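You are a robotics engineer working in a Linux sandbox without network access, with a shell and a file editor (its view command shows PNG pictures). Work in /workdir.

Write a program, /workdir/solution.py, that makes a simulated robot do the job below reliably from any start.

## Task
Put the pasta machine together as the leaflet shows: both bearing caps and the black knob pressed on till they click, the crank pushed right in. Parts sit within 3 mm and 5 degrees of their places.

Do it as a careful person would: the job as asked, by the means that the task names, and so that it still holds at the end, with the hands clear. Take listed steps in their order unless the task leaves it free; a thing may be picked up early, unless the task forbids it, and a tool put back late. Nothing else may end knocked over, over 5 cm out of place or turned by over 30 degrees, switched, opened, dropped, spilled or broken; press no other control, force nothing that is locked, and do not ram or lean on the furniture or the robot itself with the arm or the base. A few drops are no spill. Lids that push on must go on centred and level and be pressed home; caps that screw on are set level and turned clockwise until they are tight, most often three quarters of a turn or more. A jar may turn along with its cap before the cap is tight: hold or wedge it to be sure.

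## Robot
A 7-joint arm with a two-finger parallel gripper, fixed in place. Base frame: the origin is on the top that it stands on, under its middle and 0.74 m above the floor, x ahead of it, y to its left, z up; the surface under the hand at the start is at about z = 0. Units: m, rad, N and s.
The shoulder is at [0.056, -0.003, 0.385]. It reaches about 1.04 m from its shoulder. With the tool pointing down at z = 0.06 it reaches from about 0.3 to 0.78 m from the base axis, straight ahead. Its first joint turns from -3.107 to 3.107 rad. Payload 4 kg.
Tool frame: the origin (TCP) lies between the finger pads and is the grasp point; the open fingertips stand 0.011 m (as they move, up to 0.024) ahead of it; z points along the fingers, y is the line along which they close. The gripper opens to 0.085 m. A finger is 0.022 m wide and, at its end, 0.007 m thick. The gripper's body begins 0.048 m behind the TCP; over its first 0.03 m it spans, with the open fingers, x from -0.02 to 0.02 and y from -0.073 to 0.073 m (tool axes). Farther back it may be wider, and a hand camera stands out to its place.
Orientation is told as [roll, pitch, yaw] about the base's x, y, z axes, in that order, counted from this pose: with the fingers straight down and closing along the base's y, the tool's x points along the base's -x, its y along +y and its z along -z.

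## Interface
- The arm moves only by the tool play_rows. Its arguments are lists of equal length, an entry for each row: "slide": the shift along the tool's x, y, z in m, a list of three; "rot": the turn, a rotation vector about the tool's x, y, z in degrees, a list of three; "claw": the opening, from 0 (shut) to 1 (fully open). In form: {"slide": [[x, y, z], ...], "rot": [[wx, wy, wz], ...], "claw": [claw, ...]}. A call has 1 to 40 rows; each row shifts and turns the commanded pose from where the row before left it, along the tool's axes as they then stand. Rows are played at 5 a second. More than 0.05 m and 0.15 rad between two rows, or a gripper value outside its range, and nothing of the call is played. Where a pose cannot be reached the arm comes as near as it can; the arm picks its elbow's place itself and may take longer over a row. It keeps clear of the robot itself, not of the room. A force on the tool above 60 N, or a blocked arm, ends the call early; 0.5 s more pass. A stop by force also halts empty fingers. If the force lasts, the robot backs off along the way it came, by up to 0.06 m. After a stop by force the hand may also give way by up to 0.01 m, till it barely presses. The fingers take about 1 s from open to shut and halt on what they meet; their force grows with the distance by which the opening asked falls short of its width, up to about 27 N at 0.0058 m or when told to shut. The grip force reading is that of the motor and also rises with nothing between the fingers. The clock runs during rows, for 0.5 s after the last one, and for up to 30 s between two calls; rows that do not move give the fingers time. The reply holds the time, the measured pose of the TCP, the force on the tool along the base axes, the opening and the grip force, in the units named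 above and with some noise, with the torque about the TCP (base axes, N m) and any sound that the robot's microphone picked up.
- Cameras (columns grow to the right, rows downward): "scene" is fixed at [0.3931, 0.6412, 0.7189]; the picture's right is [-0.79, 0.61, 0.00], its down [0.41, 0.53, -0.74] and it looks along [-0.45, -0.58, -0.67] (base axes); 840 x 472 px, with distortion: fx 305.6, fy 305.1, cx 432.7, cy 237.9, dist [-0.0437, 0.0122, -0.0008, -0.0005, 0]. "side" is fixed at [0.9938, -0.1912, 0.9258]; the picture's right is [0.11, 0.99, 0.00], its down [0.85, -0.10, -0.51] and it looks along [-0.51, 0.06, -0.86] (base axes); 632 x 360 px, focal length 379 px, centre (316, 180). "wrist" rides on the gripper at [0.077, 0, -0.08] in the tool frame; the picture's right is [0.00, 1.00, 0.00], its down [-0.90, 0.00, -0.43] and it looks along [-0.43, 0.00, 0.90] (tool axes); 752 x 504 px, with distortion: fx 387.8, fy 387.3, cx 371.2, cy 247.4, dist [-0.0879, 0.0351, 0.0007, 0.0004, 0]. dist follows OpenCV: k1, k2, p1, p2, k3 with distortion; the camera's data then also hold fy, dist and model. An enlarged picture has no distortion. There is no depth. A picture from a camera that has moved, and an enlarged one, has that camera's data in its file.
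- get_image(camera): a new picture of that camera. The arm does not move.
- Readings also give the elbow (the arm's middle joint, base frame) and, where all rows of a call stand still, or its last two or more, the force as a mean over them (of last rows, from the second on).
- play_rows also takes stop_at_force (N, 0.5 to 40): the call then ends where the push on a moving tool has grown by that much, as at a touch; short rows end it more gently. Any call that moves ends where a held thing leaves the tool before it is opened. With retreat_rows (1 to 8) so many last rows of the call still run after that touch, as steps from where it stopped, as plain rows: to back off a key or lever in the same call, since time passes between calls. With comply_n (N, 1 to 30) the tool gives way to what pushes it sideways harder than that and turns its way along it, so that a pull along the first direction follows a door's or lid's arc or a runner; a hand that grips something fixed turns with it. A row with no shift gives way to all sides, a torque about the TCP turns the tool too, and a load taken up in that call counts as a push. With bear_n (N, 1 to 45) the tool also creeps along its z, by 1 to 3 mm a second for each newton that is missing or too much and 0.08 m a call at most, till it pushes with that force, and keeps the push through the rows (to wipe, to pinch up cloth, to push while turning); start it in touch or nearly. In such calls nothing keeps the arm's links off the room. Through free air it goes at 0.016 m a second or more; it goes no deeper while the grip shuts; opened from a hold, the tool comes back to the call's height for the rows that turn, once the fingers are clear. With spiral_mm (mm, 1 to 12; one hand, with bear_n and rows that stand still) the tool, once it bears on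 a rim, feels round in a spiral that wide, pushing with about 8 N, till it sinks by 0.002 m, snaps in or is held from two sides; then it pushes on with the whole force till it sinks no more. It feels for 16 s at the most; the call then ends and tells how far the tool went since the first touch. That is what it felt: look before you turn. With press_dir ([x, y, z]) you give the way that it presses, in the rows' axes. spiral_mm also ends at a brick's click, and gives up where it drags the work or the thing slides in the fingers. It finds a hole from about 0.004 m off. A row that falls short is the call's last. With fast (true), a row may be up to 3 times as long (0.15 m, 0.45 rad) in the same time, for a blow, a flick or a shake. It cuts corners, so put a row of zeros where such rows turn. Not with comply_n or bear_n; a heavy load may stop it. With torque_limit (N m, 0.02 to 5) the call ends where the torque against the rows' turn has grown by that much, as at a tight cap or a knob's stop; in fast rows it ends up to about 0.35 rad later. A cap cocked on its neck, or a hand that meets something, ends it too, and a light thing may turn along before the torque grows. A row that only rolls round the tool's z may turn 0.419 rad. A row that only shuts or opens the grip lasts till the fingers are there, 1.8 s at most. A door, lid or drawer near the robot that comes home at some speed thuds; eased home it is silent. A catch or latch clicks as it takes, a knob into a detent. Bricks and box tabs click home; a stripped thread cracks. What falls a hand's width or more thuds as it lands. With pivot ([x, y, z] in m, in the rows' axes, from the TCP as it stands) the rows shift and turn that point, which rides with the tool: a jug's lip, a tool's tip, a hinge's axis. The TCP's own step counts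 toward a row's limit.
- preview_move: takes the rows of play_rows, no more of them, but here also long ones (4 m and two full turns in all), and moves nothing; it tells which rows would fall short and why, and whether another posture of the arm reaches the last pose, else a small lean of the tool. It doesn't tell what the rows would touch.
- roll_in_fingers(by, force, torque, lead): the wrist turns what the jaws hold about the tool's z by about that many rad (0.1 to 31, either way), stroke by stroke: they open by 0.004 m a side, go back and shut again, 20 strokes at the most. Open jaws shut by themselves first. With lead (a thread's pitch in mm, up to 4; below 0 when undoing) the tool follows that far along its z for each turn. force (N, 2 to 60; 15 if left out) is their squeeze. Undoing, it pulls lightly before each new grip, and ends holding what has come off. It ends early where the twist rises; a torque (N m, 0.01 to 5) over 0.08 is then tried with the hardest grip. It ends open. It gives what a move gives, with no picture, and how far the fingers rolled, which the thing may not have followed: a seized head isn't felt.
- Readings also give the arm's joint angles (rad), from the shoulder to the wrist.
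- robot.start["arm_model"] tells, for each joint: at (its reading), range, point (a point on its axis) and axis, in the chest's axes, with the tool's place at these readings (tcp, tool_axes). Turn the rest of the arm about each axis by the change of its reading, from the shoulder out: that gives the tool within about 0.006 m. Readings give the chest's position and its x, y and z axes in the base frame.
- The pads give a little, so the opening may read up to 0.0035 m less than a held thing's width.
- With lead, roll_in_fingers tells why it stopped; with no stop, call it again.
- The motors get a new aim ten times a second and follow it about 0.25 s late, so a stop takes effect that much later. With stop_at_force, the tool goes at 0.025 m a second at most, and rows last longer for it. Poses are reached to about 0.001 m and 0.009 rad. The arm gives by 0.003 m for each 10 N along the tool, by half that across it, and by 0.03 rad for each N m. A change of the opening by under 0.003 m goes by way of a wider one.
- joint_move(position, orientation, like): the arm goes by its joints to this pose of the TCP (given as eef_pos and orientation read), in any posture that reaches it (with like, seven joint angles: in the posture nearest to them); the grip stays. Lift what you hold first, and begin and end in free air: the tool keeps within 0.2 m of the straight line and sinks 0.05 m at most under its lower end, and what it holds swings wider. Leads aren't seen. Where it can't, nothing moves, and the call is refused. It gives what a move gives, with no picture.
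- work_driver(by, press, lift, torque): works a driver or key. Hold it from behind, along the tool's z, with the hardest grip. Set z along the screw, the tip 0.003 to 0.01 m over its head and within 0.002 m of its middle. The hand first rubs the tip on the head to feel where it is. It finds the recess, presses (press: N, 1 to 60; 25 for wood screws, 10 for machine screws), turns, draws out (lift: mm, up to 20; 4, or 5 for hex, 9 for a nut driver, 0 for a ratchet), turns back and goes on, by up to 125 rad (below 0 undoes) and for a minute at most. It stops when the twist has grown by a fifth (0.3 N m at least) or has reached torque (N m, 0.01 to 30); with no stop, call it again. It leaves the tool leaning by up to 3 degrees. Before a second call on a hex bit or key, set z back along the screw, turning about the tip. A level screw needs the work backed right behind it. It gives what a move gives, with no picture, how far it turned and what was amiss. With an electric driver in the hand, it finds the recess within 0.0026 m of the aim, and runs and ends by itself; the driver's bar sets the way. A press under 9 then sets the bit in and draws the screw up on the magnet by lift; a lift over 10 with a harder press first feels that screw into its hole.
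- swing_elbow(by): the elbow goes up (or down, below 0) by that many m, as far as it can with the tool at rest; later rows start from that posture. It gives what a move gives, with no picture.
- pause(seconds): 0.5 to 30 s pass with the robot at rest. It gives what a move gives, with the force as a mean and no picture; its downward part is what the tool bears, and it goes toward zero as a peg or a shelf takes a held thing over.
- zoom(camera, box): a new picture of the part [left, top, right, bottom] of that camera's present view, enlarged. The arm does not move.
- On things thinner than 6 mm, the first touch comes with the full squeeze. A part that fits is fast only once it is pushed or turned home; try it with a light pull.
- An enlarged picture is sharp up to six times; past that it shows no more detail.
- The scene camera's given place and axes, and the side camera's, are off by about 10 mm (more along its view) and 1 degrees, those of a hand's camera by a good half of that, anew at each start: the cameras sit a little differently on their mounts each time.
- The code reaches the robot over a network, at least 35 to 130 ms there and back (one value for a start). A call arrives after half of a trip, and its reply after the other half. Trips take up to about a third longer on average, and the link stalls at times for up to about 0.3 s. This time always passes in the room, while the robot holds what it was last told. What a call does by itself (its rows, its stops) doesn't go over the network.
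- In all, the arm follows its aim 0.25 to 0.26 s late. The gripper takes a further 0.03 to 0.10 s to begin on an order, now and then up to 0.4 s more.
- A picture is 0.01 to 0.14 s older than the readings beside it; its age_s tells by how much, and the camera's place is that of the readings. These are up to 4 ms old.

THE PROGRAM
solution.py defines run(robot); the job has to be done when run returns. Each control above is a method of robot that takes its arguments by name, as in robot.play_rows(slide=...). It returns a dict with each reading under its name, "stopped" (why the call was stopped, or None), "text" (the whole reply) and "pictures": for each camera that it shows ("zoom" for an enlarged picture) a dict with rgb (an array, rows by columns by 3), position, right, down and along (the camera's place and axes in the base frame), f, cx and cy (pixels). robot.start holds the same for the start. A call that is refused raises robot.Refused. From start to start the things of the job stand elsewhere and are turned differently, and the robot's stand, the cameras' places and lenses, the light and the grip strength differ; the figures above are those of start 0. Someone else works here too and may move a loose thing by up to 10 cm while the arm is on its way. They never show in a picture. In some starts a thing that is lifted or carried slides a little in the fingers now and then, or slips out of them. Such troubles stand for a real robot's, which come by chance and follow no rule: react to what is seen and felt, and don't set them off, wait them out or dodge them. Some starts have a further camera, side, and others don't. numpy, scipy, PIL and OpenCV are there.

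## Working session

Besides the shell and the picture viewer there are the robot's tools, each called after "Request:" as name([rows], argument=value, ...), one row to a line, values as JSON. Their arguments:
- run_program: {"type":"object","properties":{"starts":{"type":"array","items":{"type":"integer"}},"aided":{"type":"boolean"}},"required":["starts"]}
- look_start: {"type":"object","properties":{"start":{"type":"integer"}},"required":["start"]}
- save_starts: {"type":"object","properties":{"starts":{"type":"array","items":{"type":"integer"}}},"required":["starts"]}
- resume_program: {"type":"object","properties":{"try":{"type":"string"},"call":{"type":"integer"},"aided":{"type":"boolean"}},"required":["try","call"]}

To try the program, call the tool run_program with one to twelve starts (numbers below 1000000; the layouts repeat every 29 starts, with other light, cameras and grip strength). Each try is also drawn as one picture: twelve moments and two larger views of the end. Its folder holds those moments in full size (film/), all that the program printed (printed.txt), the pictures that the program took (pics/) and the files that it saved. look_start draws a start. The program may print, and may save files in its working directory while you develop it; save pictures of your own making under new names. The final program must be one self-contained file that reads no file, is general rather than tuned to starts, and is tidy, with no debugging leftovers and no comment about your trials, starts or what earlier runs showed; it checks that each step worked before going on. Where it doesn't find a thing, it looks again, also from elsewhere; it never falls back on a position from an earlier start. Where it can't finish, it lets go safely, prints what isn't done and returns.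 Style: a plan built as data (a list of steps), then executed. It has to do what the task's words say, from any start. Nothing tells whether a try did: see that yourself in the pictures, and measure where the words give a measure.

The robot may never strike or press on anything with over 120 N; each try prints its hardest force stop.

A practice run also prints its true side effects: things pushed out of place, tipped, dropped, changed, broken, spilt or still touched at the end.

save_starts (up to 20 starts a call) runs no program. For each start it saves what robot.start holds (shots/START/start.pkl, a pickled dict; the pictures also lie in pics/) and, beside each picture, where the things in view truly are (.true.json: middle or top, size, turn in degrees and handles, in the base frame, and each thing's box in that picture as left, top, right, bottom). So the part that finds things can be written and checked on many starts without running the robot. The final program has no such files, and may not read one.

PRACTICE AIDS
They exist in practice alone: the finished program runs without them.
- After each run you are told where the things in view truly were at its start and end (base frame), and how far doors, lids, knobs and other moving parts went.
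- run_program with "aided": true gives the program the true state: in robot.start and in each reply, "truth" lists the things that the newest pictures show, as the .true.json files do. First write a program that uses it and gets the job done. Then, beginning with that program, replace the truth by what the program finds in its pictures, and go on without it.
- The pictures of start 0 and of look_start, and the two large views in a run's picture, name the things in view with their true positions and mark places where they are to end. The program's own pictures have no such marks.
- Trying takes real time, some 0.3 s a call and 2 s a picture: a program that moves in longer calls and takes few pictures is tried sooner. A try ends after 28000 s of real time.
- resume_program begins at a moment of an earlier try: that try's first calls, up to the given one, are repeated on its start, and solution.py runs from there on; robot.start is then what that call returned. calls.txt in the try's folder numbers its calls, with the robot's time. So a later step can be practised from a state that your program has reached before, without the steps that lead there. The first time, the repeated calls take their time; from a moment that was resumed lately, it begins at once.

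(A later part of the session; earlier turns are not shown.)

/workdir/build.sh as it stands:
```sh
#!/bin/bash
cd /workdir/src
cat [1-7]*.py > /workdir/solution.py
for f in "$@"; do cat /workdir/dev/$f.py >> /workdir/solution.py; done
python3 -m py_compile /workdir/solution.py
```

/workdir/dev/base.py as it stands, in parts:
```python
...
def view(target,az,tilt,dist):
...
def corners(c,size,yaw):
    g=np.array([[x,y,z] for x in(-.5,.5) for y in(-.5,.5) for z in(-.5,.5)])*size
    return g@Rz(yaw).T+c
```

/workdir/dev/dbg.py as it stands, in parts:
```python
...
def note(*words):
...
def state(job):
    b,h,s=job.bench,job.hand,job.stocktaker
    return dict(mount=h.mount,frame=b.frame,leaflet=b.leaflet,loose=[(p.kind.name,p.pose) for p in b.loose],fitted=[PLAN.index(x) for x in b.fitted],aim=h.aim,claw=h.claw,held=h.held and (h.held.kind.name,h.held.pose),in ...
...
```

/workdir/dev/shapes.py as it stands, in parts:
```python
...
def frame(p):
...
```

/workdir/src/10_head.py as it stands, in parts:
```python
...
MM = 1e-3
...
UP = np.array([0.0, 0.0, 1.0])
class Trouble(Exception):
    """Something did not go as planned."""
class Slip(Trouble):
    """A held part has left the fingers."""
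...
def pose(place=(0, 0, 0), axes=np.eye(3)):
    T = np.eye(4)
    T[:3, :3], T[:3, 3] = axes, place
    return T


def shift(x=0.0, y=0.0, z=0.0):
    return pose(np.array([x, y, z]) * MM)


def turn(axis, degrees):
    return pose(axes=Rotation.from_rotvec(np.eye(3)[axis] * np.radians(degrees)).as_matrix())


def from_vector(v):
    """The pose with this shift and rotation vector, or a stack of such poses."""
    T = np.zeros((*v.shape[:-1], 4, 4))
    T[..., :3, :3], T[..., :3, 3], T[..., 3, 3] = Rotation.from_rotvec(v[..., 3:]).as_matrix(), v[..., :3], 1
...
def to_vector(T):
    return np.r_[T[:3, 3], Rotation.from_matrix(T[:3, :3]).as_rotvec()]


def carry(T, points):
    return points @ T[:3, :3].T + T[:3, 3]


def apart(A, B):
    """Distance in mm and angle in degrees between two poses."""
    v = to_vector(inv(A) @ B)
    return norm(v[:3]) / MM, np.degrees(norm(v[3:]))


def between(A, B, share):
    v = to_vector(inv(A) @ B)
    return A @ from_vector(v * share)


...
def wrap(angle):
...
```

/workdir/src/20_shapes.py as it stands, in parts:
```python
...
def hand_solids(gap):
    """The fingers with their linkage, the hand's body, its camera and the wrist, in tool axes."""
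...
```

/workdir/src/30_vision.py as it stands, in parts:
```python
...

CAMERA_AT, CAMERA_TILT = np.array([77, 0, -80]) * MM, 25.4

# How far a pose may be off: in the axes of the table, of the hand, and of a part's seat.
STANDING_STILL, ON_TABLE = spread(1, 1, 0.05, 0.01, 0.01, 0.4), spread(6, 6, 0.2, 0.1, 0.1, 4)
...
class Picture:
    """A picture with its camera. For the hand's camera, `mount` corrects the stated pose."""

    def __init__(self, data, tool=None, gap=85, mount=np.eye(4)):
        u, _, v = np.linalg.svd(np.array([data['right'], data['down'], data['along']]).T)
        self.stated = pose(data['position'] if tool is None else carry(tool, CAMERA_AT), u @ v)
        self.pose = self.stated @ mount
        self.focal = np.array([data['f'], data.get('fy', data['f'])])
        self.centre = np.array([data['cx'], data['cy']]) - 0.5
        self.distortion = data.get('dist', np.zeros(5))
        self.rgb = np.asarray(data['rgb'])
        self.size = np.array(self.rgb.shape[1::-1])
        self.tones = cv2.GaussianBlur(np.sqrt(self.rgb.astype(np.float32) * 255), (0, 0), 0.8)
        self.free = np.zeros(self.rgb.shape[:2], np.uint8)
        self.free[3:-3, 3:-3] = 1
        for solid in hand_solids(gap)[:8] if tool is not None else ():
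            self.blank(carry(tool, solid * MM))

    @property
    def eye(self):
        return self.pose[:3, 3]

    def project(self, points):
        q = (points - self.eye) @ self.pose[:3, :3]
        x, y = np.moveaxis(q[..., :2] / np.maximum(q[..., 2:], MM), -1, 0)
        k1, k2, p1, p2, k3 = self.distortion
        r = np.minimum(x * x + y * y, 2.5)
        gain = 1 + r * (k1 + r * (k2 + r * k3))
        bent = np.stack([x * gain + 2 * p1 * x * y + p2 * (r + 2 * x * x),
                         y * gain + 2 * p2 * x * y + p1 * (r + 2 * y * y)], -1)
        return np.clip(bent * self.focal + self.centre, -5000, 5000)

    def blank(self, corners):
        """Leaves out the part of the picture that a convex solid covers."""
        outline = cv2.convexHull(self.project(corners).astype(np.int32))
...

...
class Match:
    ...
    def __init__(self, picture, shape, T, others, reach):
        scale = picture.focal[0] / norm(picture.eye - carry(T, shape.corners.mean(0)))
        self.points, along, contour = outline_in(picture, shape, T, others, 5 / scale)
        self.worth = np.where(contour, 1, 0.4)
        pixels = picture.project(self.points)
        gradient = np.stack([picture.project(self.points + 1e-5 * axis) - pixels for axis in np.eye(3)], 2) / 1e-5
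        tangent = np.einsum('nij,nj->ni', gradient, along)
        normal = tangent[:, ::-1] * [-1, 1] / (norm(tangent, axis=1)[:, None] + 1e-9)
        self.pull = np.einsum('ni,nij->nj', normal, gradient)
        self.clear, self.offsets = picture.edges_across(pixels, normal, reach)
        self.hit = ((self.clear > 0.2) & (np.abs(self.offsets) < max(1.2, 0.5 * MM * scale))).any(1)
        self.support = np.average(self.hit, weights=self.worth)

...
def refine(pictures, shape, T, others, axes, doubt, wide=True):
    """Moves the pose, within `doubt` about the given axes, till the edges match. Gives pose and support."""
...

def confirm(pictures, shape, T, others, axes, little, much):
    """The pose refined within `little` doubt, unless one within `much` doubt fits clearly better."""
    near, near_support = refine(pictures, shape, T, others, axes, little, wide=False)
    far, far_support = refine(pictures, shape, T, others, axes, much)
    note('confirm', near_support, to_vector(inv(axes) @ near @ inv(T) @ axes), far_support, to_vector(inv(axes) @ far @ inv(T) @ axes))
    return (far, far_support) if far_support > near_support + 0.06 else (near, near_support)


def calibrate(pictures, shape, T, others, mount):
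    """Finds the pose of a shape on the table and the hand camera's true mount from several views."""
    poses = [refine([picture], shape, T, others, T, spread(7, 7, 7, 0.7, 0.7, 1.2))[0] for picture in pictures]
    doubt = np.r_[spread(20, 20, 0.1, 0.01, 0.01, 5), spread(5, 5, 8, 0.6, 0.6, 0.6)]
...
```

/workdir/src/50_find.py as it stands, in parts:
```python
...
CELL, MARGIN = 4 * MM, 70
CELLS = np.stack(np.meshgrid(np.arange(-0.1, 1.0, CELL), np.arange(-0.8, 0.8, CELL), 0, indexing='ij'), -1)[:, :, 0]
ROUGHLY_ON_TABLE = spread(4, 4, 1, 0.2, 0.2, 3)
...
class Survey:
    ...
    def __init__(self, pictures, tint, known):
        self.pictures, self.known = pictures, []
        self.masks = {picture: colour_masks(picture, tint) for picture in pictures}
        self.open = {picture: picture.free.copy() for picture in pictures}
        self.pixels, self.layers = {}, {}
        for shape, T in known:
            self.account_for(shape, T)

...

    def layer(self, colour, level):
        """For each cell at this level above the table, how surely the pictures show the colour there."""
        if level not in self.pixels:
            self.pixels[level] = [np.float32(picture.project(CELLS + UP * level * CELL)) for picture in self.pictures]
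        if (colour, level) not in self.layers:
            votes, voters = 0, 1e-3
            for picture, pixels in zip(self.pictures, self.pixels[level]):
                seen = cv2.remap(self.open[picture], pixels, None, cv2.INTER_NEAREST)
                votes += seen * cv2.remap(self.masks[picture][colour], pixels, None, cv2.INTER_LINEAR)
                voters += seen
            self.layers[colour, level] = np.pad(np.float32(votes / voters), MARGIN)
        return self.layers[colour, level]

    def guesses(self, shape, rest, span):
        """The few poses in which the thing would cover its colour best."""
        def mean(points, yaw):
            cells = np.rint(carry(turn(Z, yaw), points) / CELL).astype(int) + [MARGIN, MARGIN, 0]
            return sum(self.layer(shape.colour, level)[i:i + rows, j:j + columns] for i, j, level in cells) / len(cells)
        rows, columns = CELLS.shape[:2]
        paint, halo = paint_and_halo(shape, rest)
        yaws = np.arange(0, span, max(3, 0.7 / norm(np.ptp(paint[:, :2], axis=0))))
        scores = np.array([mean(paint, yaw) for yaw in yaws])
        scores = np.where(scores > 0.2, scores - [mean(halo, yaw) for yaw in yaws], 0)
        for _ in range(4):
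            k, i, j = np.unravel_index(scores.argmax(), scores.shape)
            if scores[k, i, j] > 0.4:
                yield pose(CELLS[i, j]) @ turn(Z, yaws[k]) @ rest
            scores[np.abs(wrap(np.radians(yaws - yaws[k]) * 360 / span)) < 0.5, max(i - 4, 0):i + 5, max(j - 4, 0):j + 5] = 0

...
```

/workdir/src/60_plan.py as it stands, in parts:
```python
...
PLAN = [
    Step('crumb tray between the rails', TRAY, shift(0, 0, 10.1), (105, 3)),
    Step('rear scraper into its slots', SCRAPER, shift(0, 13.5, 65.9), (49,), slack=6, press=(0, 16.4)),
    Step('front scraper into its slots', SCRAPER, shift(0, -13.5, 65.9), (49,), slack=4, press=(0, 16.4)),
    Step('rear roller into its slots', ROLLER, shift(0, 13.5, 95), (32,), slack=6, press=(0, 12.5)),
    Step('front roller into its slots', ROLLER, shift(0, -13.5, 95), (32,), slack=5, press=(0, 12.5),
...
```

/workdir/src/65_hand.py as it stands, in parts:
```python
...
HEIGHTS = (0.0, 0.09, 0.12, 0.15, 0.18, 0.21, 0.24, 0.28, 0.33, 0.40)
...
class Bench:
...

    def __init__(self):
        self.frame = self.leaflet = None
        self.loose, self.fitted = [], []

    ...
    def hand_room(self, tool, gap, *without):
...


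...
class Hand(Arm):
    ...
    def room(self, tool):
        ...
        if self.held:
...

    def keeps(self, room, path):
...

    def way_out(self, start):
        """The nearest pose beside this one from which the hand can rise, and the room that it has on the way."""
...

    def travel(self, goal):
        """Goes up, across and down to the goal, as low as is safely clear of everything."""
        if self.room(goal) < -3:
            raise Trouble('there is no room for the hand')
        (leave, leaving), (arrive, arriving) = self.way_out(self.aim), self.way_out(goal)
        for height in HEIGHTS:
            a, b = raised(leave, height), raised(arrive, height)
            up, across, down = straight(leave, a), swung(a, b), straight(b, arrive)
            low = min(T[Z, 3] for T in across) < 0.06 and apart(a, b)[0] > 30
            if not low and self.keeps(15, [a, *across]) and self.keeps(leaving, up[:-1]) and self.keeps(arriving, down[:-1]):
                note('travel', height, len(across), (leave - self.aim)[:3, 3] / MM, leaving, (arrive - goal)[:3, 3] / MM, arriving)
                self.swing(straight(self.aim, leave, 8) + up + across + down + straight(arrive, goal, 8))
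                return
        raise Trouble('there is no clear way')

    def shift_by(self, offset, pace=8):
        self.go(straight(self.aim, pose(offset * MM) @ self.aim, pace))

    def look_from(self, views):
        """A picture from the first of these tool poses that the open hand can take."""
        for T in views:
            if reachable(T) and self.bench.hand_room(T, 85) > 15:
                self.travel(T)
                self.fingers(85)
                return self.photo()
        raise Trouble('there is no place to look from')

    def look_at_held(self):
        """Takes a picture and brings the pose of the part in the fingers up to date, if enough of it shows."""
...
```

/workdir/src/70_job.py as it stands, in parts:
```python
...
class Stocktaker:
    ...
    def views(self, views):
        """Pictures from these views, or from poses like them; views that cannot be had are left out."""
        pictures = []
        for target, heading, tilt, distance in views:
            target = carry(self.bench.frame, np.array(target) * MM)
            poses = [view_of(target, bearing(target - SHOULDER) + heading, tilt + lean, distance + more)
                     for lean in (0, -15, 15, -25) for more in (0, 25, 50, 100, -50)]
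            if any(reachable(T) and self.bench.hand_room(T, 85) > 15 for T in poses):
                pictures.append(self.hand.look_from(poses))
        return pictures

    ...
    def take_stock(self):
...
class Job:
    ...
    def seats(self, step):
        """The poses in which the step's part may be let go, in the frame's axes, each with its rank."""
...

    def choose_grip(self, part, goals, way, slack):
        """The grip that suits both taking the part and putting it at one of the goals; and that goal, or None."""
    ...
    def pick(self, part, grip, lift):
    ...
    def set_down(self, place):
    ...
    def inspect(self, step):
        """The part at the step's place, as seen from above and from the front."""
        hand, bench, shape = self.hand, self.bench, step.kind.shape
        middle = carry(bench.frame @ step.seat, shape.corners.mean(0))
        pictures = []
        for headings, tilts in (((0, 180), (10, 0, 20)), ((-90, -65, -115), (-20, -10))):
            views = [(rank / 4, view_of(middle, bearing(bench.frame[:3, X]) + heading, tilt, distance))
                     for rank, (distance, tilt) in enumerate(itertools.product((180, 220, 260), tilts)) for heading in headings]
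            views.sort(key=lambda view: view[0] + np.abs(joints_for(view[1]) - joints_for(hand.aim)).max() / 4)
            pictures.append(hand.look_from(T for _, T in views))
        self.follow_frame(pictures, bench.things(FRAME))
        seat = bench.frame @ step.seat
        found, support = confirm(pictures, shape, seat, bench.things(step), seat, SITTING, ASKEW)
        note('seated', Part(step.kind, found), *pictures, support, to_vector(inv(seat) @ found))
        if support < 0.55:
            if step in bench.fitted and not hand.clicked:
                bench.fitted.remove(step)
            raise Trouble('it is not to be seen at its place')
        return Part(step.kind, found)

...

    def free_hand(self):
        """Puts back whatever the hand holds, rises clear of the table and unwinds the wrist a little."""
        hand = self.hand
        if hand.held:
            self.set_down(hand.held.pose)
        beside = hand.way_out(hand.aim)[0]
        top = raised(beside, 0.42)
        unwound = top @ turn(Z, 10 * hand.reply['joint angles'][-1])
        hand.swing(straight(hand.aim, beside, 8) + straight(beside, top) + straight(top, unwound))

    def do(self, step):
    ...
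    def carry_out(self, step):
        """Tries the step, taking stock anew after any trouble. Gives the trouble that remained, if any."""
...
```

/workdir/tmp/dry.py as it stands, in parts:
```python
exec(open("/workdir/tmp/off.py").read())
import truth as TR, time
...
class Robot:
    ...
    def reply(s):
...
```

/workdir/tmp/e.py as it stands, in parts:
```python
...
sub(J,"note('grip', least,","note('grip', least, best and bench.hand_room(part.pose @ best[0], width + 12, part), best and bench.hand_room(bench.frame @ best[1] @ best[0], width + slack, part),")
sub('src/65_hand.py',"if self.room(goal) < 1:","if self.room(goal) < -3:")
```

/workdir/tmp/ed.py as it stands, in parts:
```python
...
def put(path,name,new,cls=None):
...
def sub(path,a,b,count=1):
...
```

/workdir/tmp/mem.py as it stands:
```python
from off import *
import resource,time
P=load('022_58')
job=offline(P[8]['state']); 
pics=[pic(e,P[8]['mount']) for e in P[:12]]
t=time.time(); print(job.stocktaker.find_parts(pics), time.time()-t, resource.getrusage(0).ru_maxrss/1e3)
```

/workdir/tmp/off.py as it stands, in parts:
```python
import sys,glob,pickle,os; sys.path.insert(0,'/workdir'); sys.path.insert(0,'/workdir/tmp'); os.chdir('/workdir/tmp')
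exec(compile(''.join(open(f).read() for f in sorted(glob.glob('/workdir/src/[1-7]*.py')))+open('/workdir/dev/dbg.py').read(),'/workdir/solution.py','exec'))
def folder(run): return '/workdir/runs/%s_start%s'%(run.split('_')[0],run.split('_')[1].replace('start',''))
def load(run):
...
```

Request:
run_program(starts=[0], aided=true)

```text
start 0: the program ran to its end; ended at 116 s after 14 calls; force stops 0; side effects: none; picture: runs/023_start0/film.png
truly, at the start (base frame, m): crumb tray middle [0.391, 0.101, 0.01], turned 142.0 degrees; scraper middle [0.745, -0.231, 0.012], turned 124.0 degrees; steel roller middle [0.66, -0.338, 0.02], turned 40.0 degrees; scraper middle [0.703, -0.27, 0.012], turned 138.0 degrees; steel roller middle [0.615, -0.376, 0.02], turned 40.0 degrees; hopper middle [0.582, -0.459, 0.023], turned 129.0 degrees; hopper lid middle [0.325, 0.04, 0.017], turned 143.0 degrees; noodle attachment middle [0.223, 0.017, 0.026], turned 130.0 degrees; crank middle [0.187, -0.269, 0.009], turned 138.0 degrees; bearing cap middle [0.545, -0.098, 0.021], turned -151.0 degrees; bearing cap middle [0.571, -0.031, 0.021], turned -151.0 degrees; gap knob middle [0.623, -0.089, 0.01], turned -47.0 degrees; leaflet middle [0.394, -0.508, 0.133], turned 132.0 degrees; pasta machine frame middle [0.455, -0.172, 0.058], turned 135.0 degrees
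truly, at the end (base frame, m): crumb tray middle [0.391, 0.101, 0.01], turned 142.0 degrees; scraper middle [0.745, -0.231, 0.012], turned 124.0 degrees; steel roller middle [0.66, -0.338, 0.02], turned 40.0 degrees; scraper middle [0.703, -0.27, 0.012], turned 138.0 degrees; steel roller middle [0.615, -0.376, 0.02], turned 40.0 degrees; hopper middle [0.582, -0.459, 0.023], turned 129.0 degrees; hopper lid middle [0.325, 0.04, 0.017], turned 143.0 degrees; noodle attachment middle [0.223, 0.017, 0.026], turned 130.0 degrees; crank middle [0.187, -0.269, 0.009], turned 138.0 degrees; bearing cap middle [0.545, -0.098, 0.021], turned -151.0 degrees; bearing cap middle [0.571, -0.031, 0.021], turned -151.0 degrees; gap knob middle [0.623, -0.089, 0.01], turned -47.0 degrees; leaflet middle [0.394, -0.508, 0.133], turned 132.0 degrees; pasta machine frame middle [0.455, -0.172, 0.058], turned 135.0 degrees
dev 0.012 sink 0.000 [ 0.43 -0.2   0.35] 8.4 s (5.2 real) [-0.02  0.   -0.02 -0.    0.01  0.   -0.  ] maxdq 2.65 [[0.16 0.19 0.19] [ 0.11 -0.09 -0.  ]] 
dev 0.034 sink 0.000 [0.46 0.13 0.35] 7.9 s (5.0 real) [ 0.02 -0.    0.03  0.   -0.01  0.    0.01] maxdq 2.48 [[ 0.39 -0.22  0.18] [ 0.01  0.07 -0.06]] 
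dev 0.004 sink 0.000 [0.53 0.13 0.31] 13.6 s (7.7 real) [-0.06  0.   -0.07  0.    0.03 -0.   -0.02] maxdq 4.46 [[ 0.41 -0.3   0.27] [-0.12 -0.08 -0.1 ]] 
dev 0.052 sink 0.000 [ 0.48 -0.39  0.42] 12.5 s (8.3 real) [ 0.02 -0.    0.02  0.   -0.01 -0.01  0.  ] maxdq 4.07 [[-0.24 -0.34 -0.24] [0.15 0.03 0.18]] 
dev 0.145 sink 0.117 [ 0.63 -0.03  0.42] 8.2 s (5.3 real) [-0.02  0.   -0.02  0.    0.   -0.01  0.01] maxdq 2.59 [[-0.46  0.58 -0.  ] [ 0.12 -0.05 -0.23]] 
dev 0.060 sink 0.048 [ 0.63 -0.24  0.41] 4.4 s (2.9 real) [ 0.01 -0.    0.02 -0.   -0.14  0.01  0.14] maxdq 1.16 [[ 0.04 -0.45 -0.05] [-0.14  0.07 -0.22]] 
dev 0.018 sink 0.000 [ 0.66 -0.25  0.51] 9.5 s (5.4 real) [ 0.04 -0.    0.06  0.    0.02 -0.   -0.04] maxdq 2.92 [[-0.47 -0.28 -0.  ] [-0.03  0.03  0.14]] 
dev 0.051 sink 0.000 [0.62 0.   0.4 ] 4.8 s (3.4 real) [ 0.02 -0.    0.03  0.    0.01 -0.01 -0.01] maxdq 1.43 [[-0.32  0.41  0.09] [-0.06  0.04  0.07]] 
dev 0.186 sink 0.000 [ 0.45 -0.4   0.4 ] 17.4 s (9.7 real) [ 0.   -0.    0.01  0.    0.01  0.   -0.  ] maxdq 5.79 [[ 0.29 -0.23  0.13] [-0.13 -0.09 -0.35]] 
dev 0.131 sink 0.021 [0.82 0.08 0.48] 10.8 s (7.1 real) [-0.01  0.   -0.02  0.    0.01 -0.01 -0.  ] maxdq 3.50 [[ 0.19 -0.16 -0.3 ] [0.11 0.15 0.19]] 
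dev 0.083 sink 0.006 [0.46 0.27 0.39] 4.5 s (3.4 real) [-0.01  0.   -0.01  0.    0.01  0.   -0.01] maxdq 1.30 [[-0.1  -0.48 -0.07] [-0.14 -0.19 -0.02]] 
dev 0.182 sink 0.000 [ 0.23 -0.45  0.39] 5.2 s (3.8 real) [ 0.01  0.    0.02  0.   -0.01  0.    0.02] maxdq 1.78 [[ 0.18  0.36 -0.04] [ 0.03  0.16 -0.11]] 
dev 0.147 sink 0.000 [0.5  0.19 0.39] 5.0 s (3.9 real) [-0.01  0.   -0.02 -0.    0.01  0.   -0.01] maxdq 1.58 [[ 0.35  0.02 -0.15] [-0.14 -0.07 -0.07]] 
dev 0.098 sink 0.000 [ 0.36 -0.38  0.39] 4.0 s (2.2 real) [ 0.02  0.    0.03  0.   -0.01  0.    0.01] maxdq 1.27 [[-0.08  0.13 -0.16] [-0.03 -0.07 -0.06]]
```

```bash
cd /workdir && cp -r src src_v1 && cat > src/40_arm.py <<'E'

# ---------------------------------------------------------------- the arm

SHOULDER = np.array([0.06, 0.0, 0.385])
UPPER_ARM, FOREARM, WRIST_TO_TCP = 0.4208, 0.3143, 0.3095
WRIST_RANGE = (0.256, 0.722)
JOINT_RANGE = np.array([[-2.6, 2.6], [-0.25, 2], [-3, 3], [0.1, 2.5], [-2.3, 2.3], [-1.95, 1.95], [-2.92, 2.92]])
STRAIGHT_WRIST = 0.25
TOOL_DOWN = turn(X, 180)


def wrist_of(T):
    return T[:3, 3] - WRIST_TO_TCP * T[:3, 2]


def joints_for(T, near=np.zeros(7)):
    """The joint angles that reach a tool pose with the elbow straight up, and the wrist twisted least from `near`."""
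    x, y, z = wrist_of(T) - SHOULDER
    span = np.clip(norm([x, y, z]), 0.2, UPPER_ARM + FOREARM - 1e-4)
    elbow = np.arccos((span ** 2 - UPPER_ARM ** 2 - FOREARM ** 2) / (2 * UPPER_ARM * FOREARM))
    lean = np.arctan2(np.hypot(x, y), z) - np.arctan2(FOREARM * np.sin(elbow), UPPER_ARM + FOREARM * np.cos(elbow))
    heading = np.arctan2(y, x)
    W = (turn(Z, np.degrees(heading)) @ turn(Y, np.degrees(lean + elbow)))[:3, :3].T @ T[:3, :3]
    twist, bend, roll = np.arctan2(-W[1, 2], W[0, 2]), np.arccos(np.clip(W[2, 2], -1, 1)), np.arctan2(W[2, 1], W[2, 0])
    if abs(wrap(twist - near[4])) > np.pi / 2:
        twist, bend, roll = twist + np.pi, -bend, roll + np.pi
    return np.array([heading, lean, 0, elbow, near[4] + wrap(twist - near[4]), bend, near[6] + wrap(roll - near[6])])


def tool_at(joints):
    heading, lean, swivel, elbow, twist, bend, roll = np.degrees(joints)
    return (pose(SHOULDER) @ turn(Z, heading) @ turn(Y, lean) @ turn(Z, -swivel) @ pose(UP * UPPER_ARM) @ turn(Y, elbow)
            @ pose(UP * FOREARM) @ turn(Z, -twist) @ turn(Y, bend) @ turn(Z, 180 - roll) @ pose(UP * WRIST_TO_TCP))


def postures(path, first=np.zeros(7)):
    """The joint angles at each pose of a path that the arm follows without a break."""
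    return np.array(list(itertools.accumulate(path, lambda joints, T: joints_for(T, joints), initial=first))[1:])


def reachable(*path):
    """Whether the arm can take the first of these poses and go on through the others."""
    if not all(WRIST_RANGE[0] <= norm(wrist_of(T) - SHOULDER) <= WRIST_RANGE[1] for T in path):
        return False
    joints = postures(path)
    twist, bend, roll = joints[:, 4:].T
    return (np.all((JOINT_RANGE[:, 0] <= joints) & (joints <= JOINT_RANGE[:, 1]))
            and np.all((np.abs(bend) > STRAIGHT_WRIST) | (np.abs(twist + roll) < JOINT_RANGE[6, 1])))


def within_reach(T):
    """Whether the arm can come down to this pose from above."""
    return reachable(*(raised(T, T[Z, 3] + above) for above in (0.2, 0.15, 0.1, 0.06, 0.03)), T)


def strain(T):
    """How awkward the wrist's posture is."""
    twist, bend, roll = joints_for(T)[4:]
    return abs(roll) / 3 + max(0, abs(twist) - 1) + 0.8 * np.clip((STRAIGHT_WRIST + 0.1 - bend) / 0.2, 0, 1)


def raised(T, height):
    """The pose lifted to at least this height, and drawn in or pushed out to stay within reach."""
    T = pose(UP * max(0.0, height - T[2, 3])) @ T
    x, y, z = wrist_of(T) - SHOULDER
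    near, far = np.sqrt(np.maximum(np.square(WRIST_RANGE) - z * z, 0.04))
    return pose(np.array([x, y, 0]) * (np.clip(np.hypot(x, y), near + 1e-4, far - 1e-4) / np.hypot(x, y) - 1)) @ T


def straight(A, B, step=20.0, angle=6.0):
    """Poses from A to B along a line, at most `step` mm and `angle` degrees apart."""
    distance, turned = apart(A, B)
    count = int(np.ceil(max(distance / step, turned / angle, 1e-6)))
    return [between(A, B, (i + 1) / count) for i in range(count)]


def swung(start, end):
    """The tool's poses as the joints turn evenly from one posture to another."""
    count = int(np.abs(end - start) @ [25, 25, 10, 20, 12, 12, 8]) + 2
    return [tool_at(joints) for joints in np.linspace(start, end, count)]


class Arm:
    """Moves the tool and keeps track of the pose that was last commanded."""

    def __init__(self, robot):
        self.robot, self.clicked = robot, False
        self.read(robot.start)
        self.aim = self.tool
        self.claw = 1.0

    def read(self, reply):
        self.reply = reply
        self.tool = pose(reply['eef_pos'], Rotation.from_euler('xyz', reply['orientation']).as_matrix()) @ turn(Y, 180)
        self.joints, self.gap = np.array(reply['joint angles']), reply['finger_gap'] / MM
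        self.listen(reply)

    def listen(self, reply):
        self.clicked |= any('heard' in line and 'snap' in line for line in reply['text'].splitlines())

    def call(self, control, goal, **arguments):
        """Tells whether the arm was stopped on its way to the goal."""
        try:
            self.read(getattr(self.robot, control)(**arguments))
        except self.robot.Refused as refusal:
            raise Trouble(f'the robot refused: {refusal}') from None
        stopped = self.reply['stopped']
        self.aim = self.tool if stopped else goal
        if stopped and 'left the tool' in stopped:
            raise Slip('it slipped out of the fingers')
        return bool(stopped)

    def play(self, path, **options):
        """Follows the poses. Tells whether the arm was stopped on the way."""
        poses = []
        for T in path:
            poses += straight(poses[-1] if poses else self.aim, T, 45, 8)
        for first in range(0, len(poses), 40):
            part = poses[first:first + 40]
            steps = np.array([to_vector(inv(a) @ b) for a, b in zip([self.aim, *part], part)])
            if self.call('play_rows', part[-1], slide=steps[:, :3].tolist(), rot=np.degrees(steps[:, 3:]).tolist(),
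                         claw=[self.claw] * len(part), **options):
                return True
        return False

    def check_arrival(self):
        if self.reply['stopped']:
            raise Trouble('the arm was ' + self.reply['stopped'].split(';')[0])
        if apart(self.tool, self.aim)[0] > 12:
            self.aim = self.tool
            raise Trouble('the arm fell short')

    def go(self, path):
        self.play(path)
        self.check_arrival()

    def feel(self, goal, pace, force):
        """Goes straight to the goal, `pace` mm a row. Tells whether a touch stopped it."""
        return self.play(straight(self.aim, goal, pace, 1), stop_at_force=force)

    def settle(self, T, tolerance=0.5, tries=4):
        """Goes to a pose close by and nudges the tool till it is there."""
        self.go(straight(self.aim, T, 8, 3))
        for _ in range(tries):
            distance, angle = apart(self.tool, T)
            if distance < tolerance and angle < 0.6 * tolerance:
                break
            self.aim = between(self.aim, self.tool, 0.7)
            self.go([T])

    def swing(self, posture):
        """Turns the joints evenly to a posture, in stages that each bend away little from a straight line."""
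        stages = int(np.abs(posture - self.joints) @ [0.7, 0.5, 0.5, 0.5, 0.8, 0.8, 0]) + 1
        for joints in np.linspace(self.joints, posture, stages + 1)[1:]:
            T = tool_at(joints)
            angles = Rotation.from_matrix((T @ turn(Y, 180))[:3, :3]).as_euler('xyz', suppress_warnings=True)
            self.call('joint_move', T, position=T[:3, 3].tolist(), orientation=angles.tolist(), like=joints.tolist())
            self.check_arrival()

    def fingers(self, gap):
        claw = float(np.clip(gap / 85, 0, 1))
        if claw != self.claw:
            self.claw = claw
            self.play([self.aim])

E
python3 -c "import scipy; print(scipy.__version__)"; cat > tmp/p1.py <<'E'
from ed import *
H='src/65_hand.py'
put('src/10_head.py','turn','''
def turn(axis, degrees):
    T, a, b = np.eye(4), (axis + 1) % 3, (axis + 2) % 3
    cos, sin = np.cos(np.radians(degrees)), np.sin(np.radians(degrees))
    T[a, a], T[a, b], T[b, a], T[b, b] = cos, -sin, sin, cos
    return T
''')
sub(A,", suppress_warnings=True","")
put(H,'travel','''
    def travel(self, goal):
        """Goes up, across and down to the goal, as low as is safely clear of everything."""
        if self.room(goal) < -3:
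            raise Trouble('there is no room for the hand')
        (leave, leaving), (arrive, arriving) = self.way_out(self.aim), self.way_out(goal)
        for height in HEIGHTS:
            a, b = raised(leave, height), raised(arrive, height)
            up, down = straight(leave, a), straight(b, arrive)
            before, after = straight(self.aim, leave, 8) + up, down + straight(arrive, goal, 8)
            if (reachable(b, *after) and self.can_swing(postures(before, self.joints)[-1], b, 15)
                    and self.keeps(leaving, up[:-1]) and self.keeps(arriving, down[:-1])):
                note('travel', height, (leave - self.aim)[:3, 3] / MM, leaving, (arrive - goal)[:3, 3] / MM, arriving, self.joints, joints_for(b))
                if not np.allclose(self.aim, a):
                    self.go(before)
                leave = a
                if self.can_swing(self.joints, b, 8):
                    self.swing(joints_for(b))
                    if not np.allclose(b, goal):
                        self.go(after)
                    return
        raise Trouble('there is no clear way')

    def can_swing(self, joints, goal, room):
        across = swung(joints, joints_for(goal))
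        low = min(T[Z, 3] for T in across) < 0.06 and apart(across[0], goal)[0] > 30
        return not low and self.keeps(room, across)
''','Hand')
sub(H,"if reachable(T) and self.bench.hand_room(T, 85) > 15:","if reachable(T) and self.bench.hand_room(T, 85) > 16:")
sub(J,"if any(reachable(T) and self.bench.hand_room(T, 85) > 15 for T in poses):","if any(reachable(T) and self.bench.hand_room(T, 85) > 16 for T in poses):")
put(J,'free_hand','''
    def free_hand(self):
        """Puts back whatever the hand holds and rises clear of the table."""
        hand = self.hand
        if hand.held:
            self.set_down(hand.held.pose)
        beside = hand.way_out(hand.aim)[0]
        hand.play(straight(hand.aim, beside, 8) + straight(beside, raised(beside, 0.3)))
        hand.aim = hand.tool
''','Job')
sub(J,"np.abs(joints_for(view[1]) - joints_for(hand.aim)).max()","np.abs(joints_for(view[1]) - hand.joints).max()")
put(V,'confirm','''
def confirm(pictures, shape, T, others, axes, little, much):
    """The pose refined within `little` doubt, unless one within `much` fits better: the farther off, the more so."""
    near, near_support = refine(pictures, shape, T, others, axes, little, wide=False)
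    far, far_support = refine(pictures, shape, T, others, axes, much)
    distance, angle = apart(near @ inv(T) @ axes, far @ inv(T) @ axes)
    note('confirm', near_support, to_vector(inv(axes) @ near @ inv(T) @ axes), far_support, to_vector(inv(axes) @ far @ inv(T) @ axes))
    if 1.05 - far_support < 0.9 * np.exp(-(distance + 0.7 * angle) / 16) * (1.05 - near_support):
        return far, far_support
    return near, near_support
''')
put(V,'__init__','''
    def __init__(self, data, tool, gap, mount):
        u, _, v = np.linalg.svd(np.array([data['right'], data['down'], data['along']]).T)
        self.stated = pose(carry(tool, CAMERA_AT), u @ v)
        self.pose = self.stated @ mount
        lens = np.array([[data['f'], 0, data['cx'] - 0.5], [0, data.get('fy', data['f']), data['cy'] - 0.5], [0, 0, 1]])
        self.lens = lens + BORDER * np.outer([1, 1, 0], [0, 0, 1])
        height, width, _ = np.shape(data['rgb'])
        self.size = np.array([width, height]) + 2 * BORDER
        x, y = cv2.initUndistortRectifyMap(lens, np.array(data.get('dist', [0.0] * 5)), None, self.lens, self.size, cv2.CV_32F)
        self.rgb = cv2.remap(np.asarray(data['rgb']), x, y, cv2.INTER_LANCZOS4, borderMode=cv2.BORDER_REPLICATE)
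        self.tones = cv2.GaussianBlur(np.sqrt(self.rgb.astype(np.float32) * 255), (0, 0), 0.8)
        self.free = np.pad(np.uint8((x > 3) & (x < width - 4) & (y > 3) & (y < height - 4))[3:-3, 3:-3], 3)
        for solid in hand_solids(gap)[:8]:
            self.blank(carry(tool, solid * MM))
''','Picture')
put(V,'project','''
    @property
    def matrix(self):
        return self.lens @ inv(self.pose)[:3]

    def project(self, points):
        q = carry(self.matrix, points)
        return np.clip(q[..., :2] / np.maximum(q[..., 2:], MM), -5000, 5000)
''','Picture')
sub(V,"picture.focal[0]","picture.lens[0, 0]")
sub(V,"CAMERA_AT, CAMERA_TILT = np.array([77, 0, -80]) * MM, 25.4\n","CAMERA_AT, CAMERA_TILT = np.array([77, 0, -80]) * MM, 25.4\nBORDER = 20\n")
sub(V,'''"""A picture with its camera. For the hand's camera, `mount` corrects the stated pose."""''','''"""A picture of the hand's camera, freed of distortion. `mount` corrects the camera's stated pose."""''')
put(F,'layer','''
    def layer(self, colour, level):
        """For each cell at this level above the table, how surely the pictures show the colour there."""
        if (colour, level) not in self.layers:
            cells = np.c_[[0, CELL, 0, 0], [CELL, 0, 0, 0], [*GRID_CORNER, level * CELL, 1]]
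            votes, voters = 0, 1e-3
            for picture in self.pictures:
                seen, shown = (cv2.warpPerspective(image, picture.matrix @ cells, GRID[::-1], flags=cv2.WARP_INVERSE_MAP | way)
                               for image, way in ((self.open[picture], cv2.INTER_NEAREST),
                                                  (self.masks[picture][colour], cv2.INTER_LINEAR)))
                votes, voters = votes + seen * shown, voters + seen
            self.layers[colour, level] = np.pad(np.float32(votes / voters), MARGIN)
        return self.layers[colour, level]
''','Survey')
sub(F,"CELLS = np.stack(np.meshgrid(np.arange(-0.1, 1.0, CELL), np.arange(-0.8, 0.8, CELL), 0, indexing='ij'), -1)[:, :, 0]","GRID_CORNER, GRID = np.array([-0.1, -0.8]), (275, 400)")
sub(F,"self.pixels, self.layers = {}, {}","self.layers = {}")
sub(F,"rows, columns = CELLS.shape[:2]","rows, columns = GRID")
sub(F,"yield pose(CELLS[i, j]) @","yield pose([*(GRID_CORNER + CELL * np.array([i, j])), 0]) @")
sub('tmp/off.py',"exec(compile(","exec(compile(")
E
python3 tmp/p1.py 2>&1 || (cd tmp && python3 p1.py); ./build.sh dbg; cd tmp; python3 mem.py; tail -16 log.txt | cut -c1-200; python3 - <<'E'
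from off import *
print(tool_at(np.array([-0.906, 0.202, 0.08, 1.712, -0.017, 1.227, -2.15])))
for s in range(0,8):
    st=pickle.load(open('/workdir/shots/%d/start.pkl'%s,'rb')); T=tool_at(np.array(st['joint angles'])); print((T[:3,3]-st['eef_pos'])*1e3, np.array(st['joint angles']), joints_for(T))
E
```

```text
1.16.1
True 16.122028827667236 559.208
   0 0s find pale 1.85 <[ 465.81 -443.24    0.  ] [  0.     0.   132.52]>
   0 0s find green 1.74 <[390.91  99.03   0.  ] [  0.     0.   141.63]>
   0 0s find orange 1.83 <[325.11  40.39   0.  ] [  0.     0.   142.74]>
   0 0s find red 1.54 <[223.02  16.93   0.  ] [  0.     0.   130.36]>
   0 0s find pale 1.80 <[ 583.1  -458.79    0.  ] [  0.     0.   129.32]>
   0 0s find pale 1.90 <[ 615.73 -376.78   20.2 ] [  0.     0.   130.37]>
   0 0s find pale 1.86 <[ 661.3  -337.54   20.2 ] [  0.    0.  130.4]>
   0 0s find pale 1.82 <[ 703.75 -269.31    0.  ] [  0.     0.   138.15]>
   0 0s find pale 1.75 <[ 747.4  -231.04    0.  ] [  0.     0.   124.53]>
   0 0s find black 1.72 <[623.34 -88.86   0.  ] [  0.     0.   135.87]>
   0 0s find black 1.55 <[545.77 -98.63   0.  ] [ 0.    0.   28.77]>
   0 0s find black 1.53 <[571.34 -30.85   0.  ] [ 0.    0.   29.31]>
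   0 0s find pale 1.64 <[ 258.35 -286.05    5.1 ] [ -2.4   -4.8  137.22]>
   0 0s stock crumb tray<[390.91  99.03   0.  ] [  0.     0.   141.63]> hopper lid<[325.11  40.39   0.  ] [  0.     0.   142.74]> noodle attachment<[223.02  16.93   0.  ] [  0.     0.   130.36]> hoppe
[[-1.   -0.    0.    0.27]
 [-0.    1.   -0.   -0.31]
 [-0.   -0.   -1.    0.38]
 [ 0.    0.    0.    1.  ]]
[-1.5   0.21  0.68] [-0.91  0.2   0.08  1.71 -0.02  1.23 -2.15] [-0.97  0.2   0.    1.71  0.    1.23 -2.17]
[-1.31 -0.85  0.96] [-0.78  0.36  0.06  1.56 -0.02  1.22 -2.29] [-0.83  0.36  0.    1.56  0.    1.22 -2.31]
[-9.36 -0.1   5.81] [ 0.3   0.57  0.88  1.49 -0.45  1.29 -2.52] [-0.23  0.45  0.    1.49  0.    1.2  -2.91]
[10.54 -0.15 -4.62] [-0.42  0.44 -1.    1.82  0.41  1.11  2.41] [0.3  0.29 0.   1.82 0.   1.03 2.84]
[ 8.47  1.5  -5.85] [-0.22  0.64 -0.88  1.46  0.5   1.28  2.44] [ 0.29  0.51  0.    1.46 -0.    1.18  2.85]
[ 8.74  1.52 -7.03] [-0.35  0.71 -0.97  1.45  0.6   1.29  2.48] [0.18 0.54 0.   1.45 0.   1.15 2.96]
[ 6.61  1.24 -3.23] [-0.01  0.45 -0.62  1.76  0.3   1.03  2.42] [ 0.43  0.39  0.    1.76 -0.    1.    2.71]
[ 5.14  1.36 -3.56] [ 0.22  0.55 -0.51  1.43  0.27  1.24  2.38] [ 0.53  0.5   0.    1.43 -0.    1.21  2.61]
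```

```bash
cd /workdir && cat > dev/data.py <<'E'

def _run(robot):
    job=Job(robot); hand=job.hand; bench=job.bench
    print(os.getcwd())
    m=__import__('re').search(r'start(\d+)',os.getcwd())
    seed=int(m.group(1)) if m else int(abs(robot.start['eef_pos'][0])*1e4)
    rnd=np.random.default_rng(seed); k=[0,2,4,6,7,9][seed%6]; print('k',k)
    for step in PLAN[:k]:
        note('STEP',step.title)
        if job.carry_out(step): break
    if not job.stocktaker.measured: job.stocktaker.take_stock()
    k=len(bench.fitted); DATA=[]
    for step in PLAN[k:k+3]:
        try:
            part=min([p for p in bench.loose if p.kind is step.kind],key=lambda p: norm(p.pose[:3,3]))
            grip,seat=job.choose_grip(part,job.seats(step),step.way,step.slack)
            job.pick(part,grip,step.kind.lift)
            goal=bench.frame@shift(*(np.multiply(step.way,step.gates[0]+14)))@seat@inv(hand.in_hand)
            swing=hand.swing
            def partly(posture):
                qs=np.linspace(hand.joints,posture,30)
                near=[q for q in qs if np.all(np.abs(carry(inv(bench.frame),(tool_at(q)@hand.in_hand)[:3,3])[:2]-[-.015,-.02])<[.17,.12])]
                swing(near[rnd.integers(len(near))] if near else posture)
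                hand.fingers(85); raise Slip('dropped')
            hand.swing=partly
            try: hand.travel(goal)
            finally: hand.swing=swing
        except Slip:
            at=hand.tool@hand.in_hand; hand.held=None
            job.free_hand()
            target=carry(inv(bench.frame),carry(at,part.kind.shape.corners.mean(0)))/MM; target[2]=30
            n=len(robot.pics)
            job.stocktaker.views([(target,h,t,300) for h,t in ((-135,30),(-45,30),(0,0),(45,30),(135,30))])
            DATA.append(dict(kind=part.kind.name,at=at,pics=robot.pics[n:],state=state(job)))
            pickle.dump(DATA,open('data.pkl','wb'))
        except Exception as e: print('skip',step.title,e); job.free_hand()
    robot.pics.clear()
E
./build.sh dbg data
```

```text
(no output)
```

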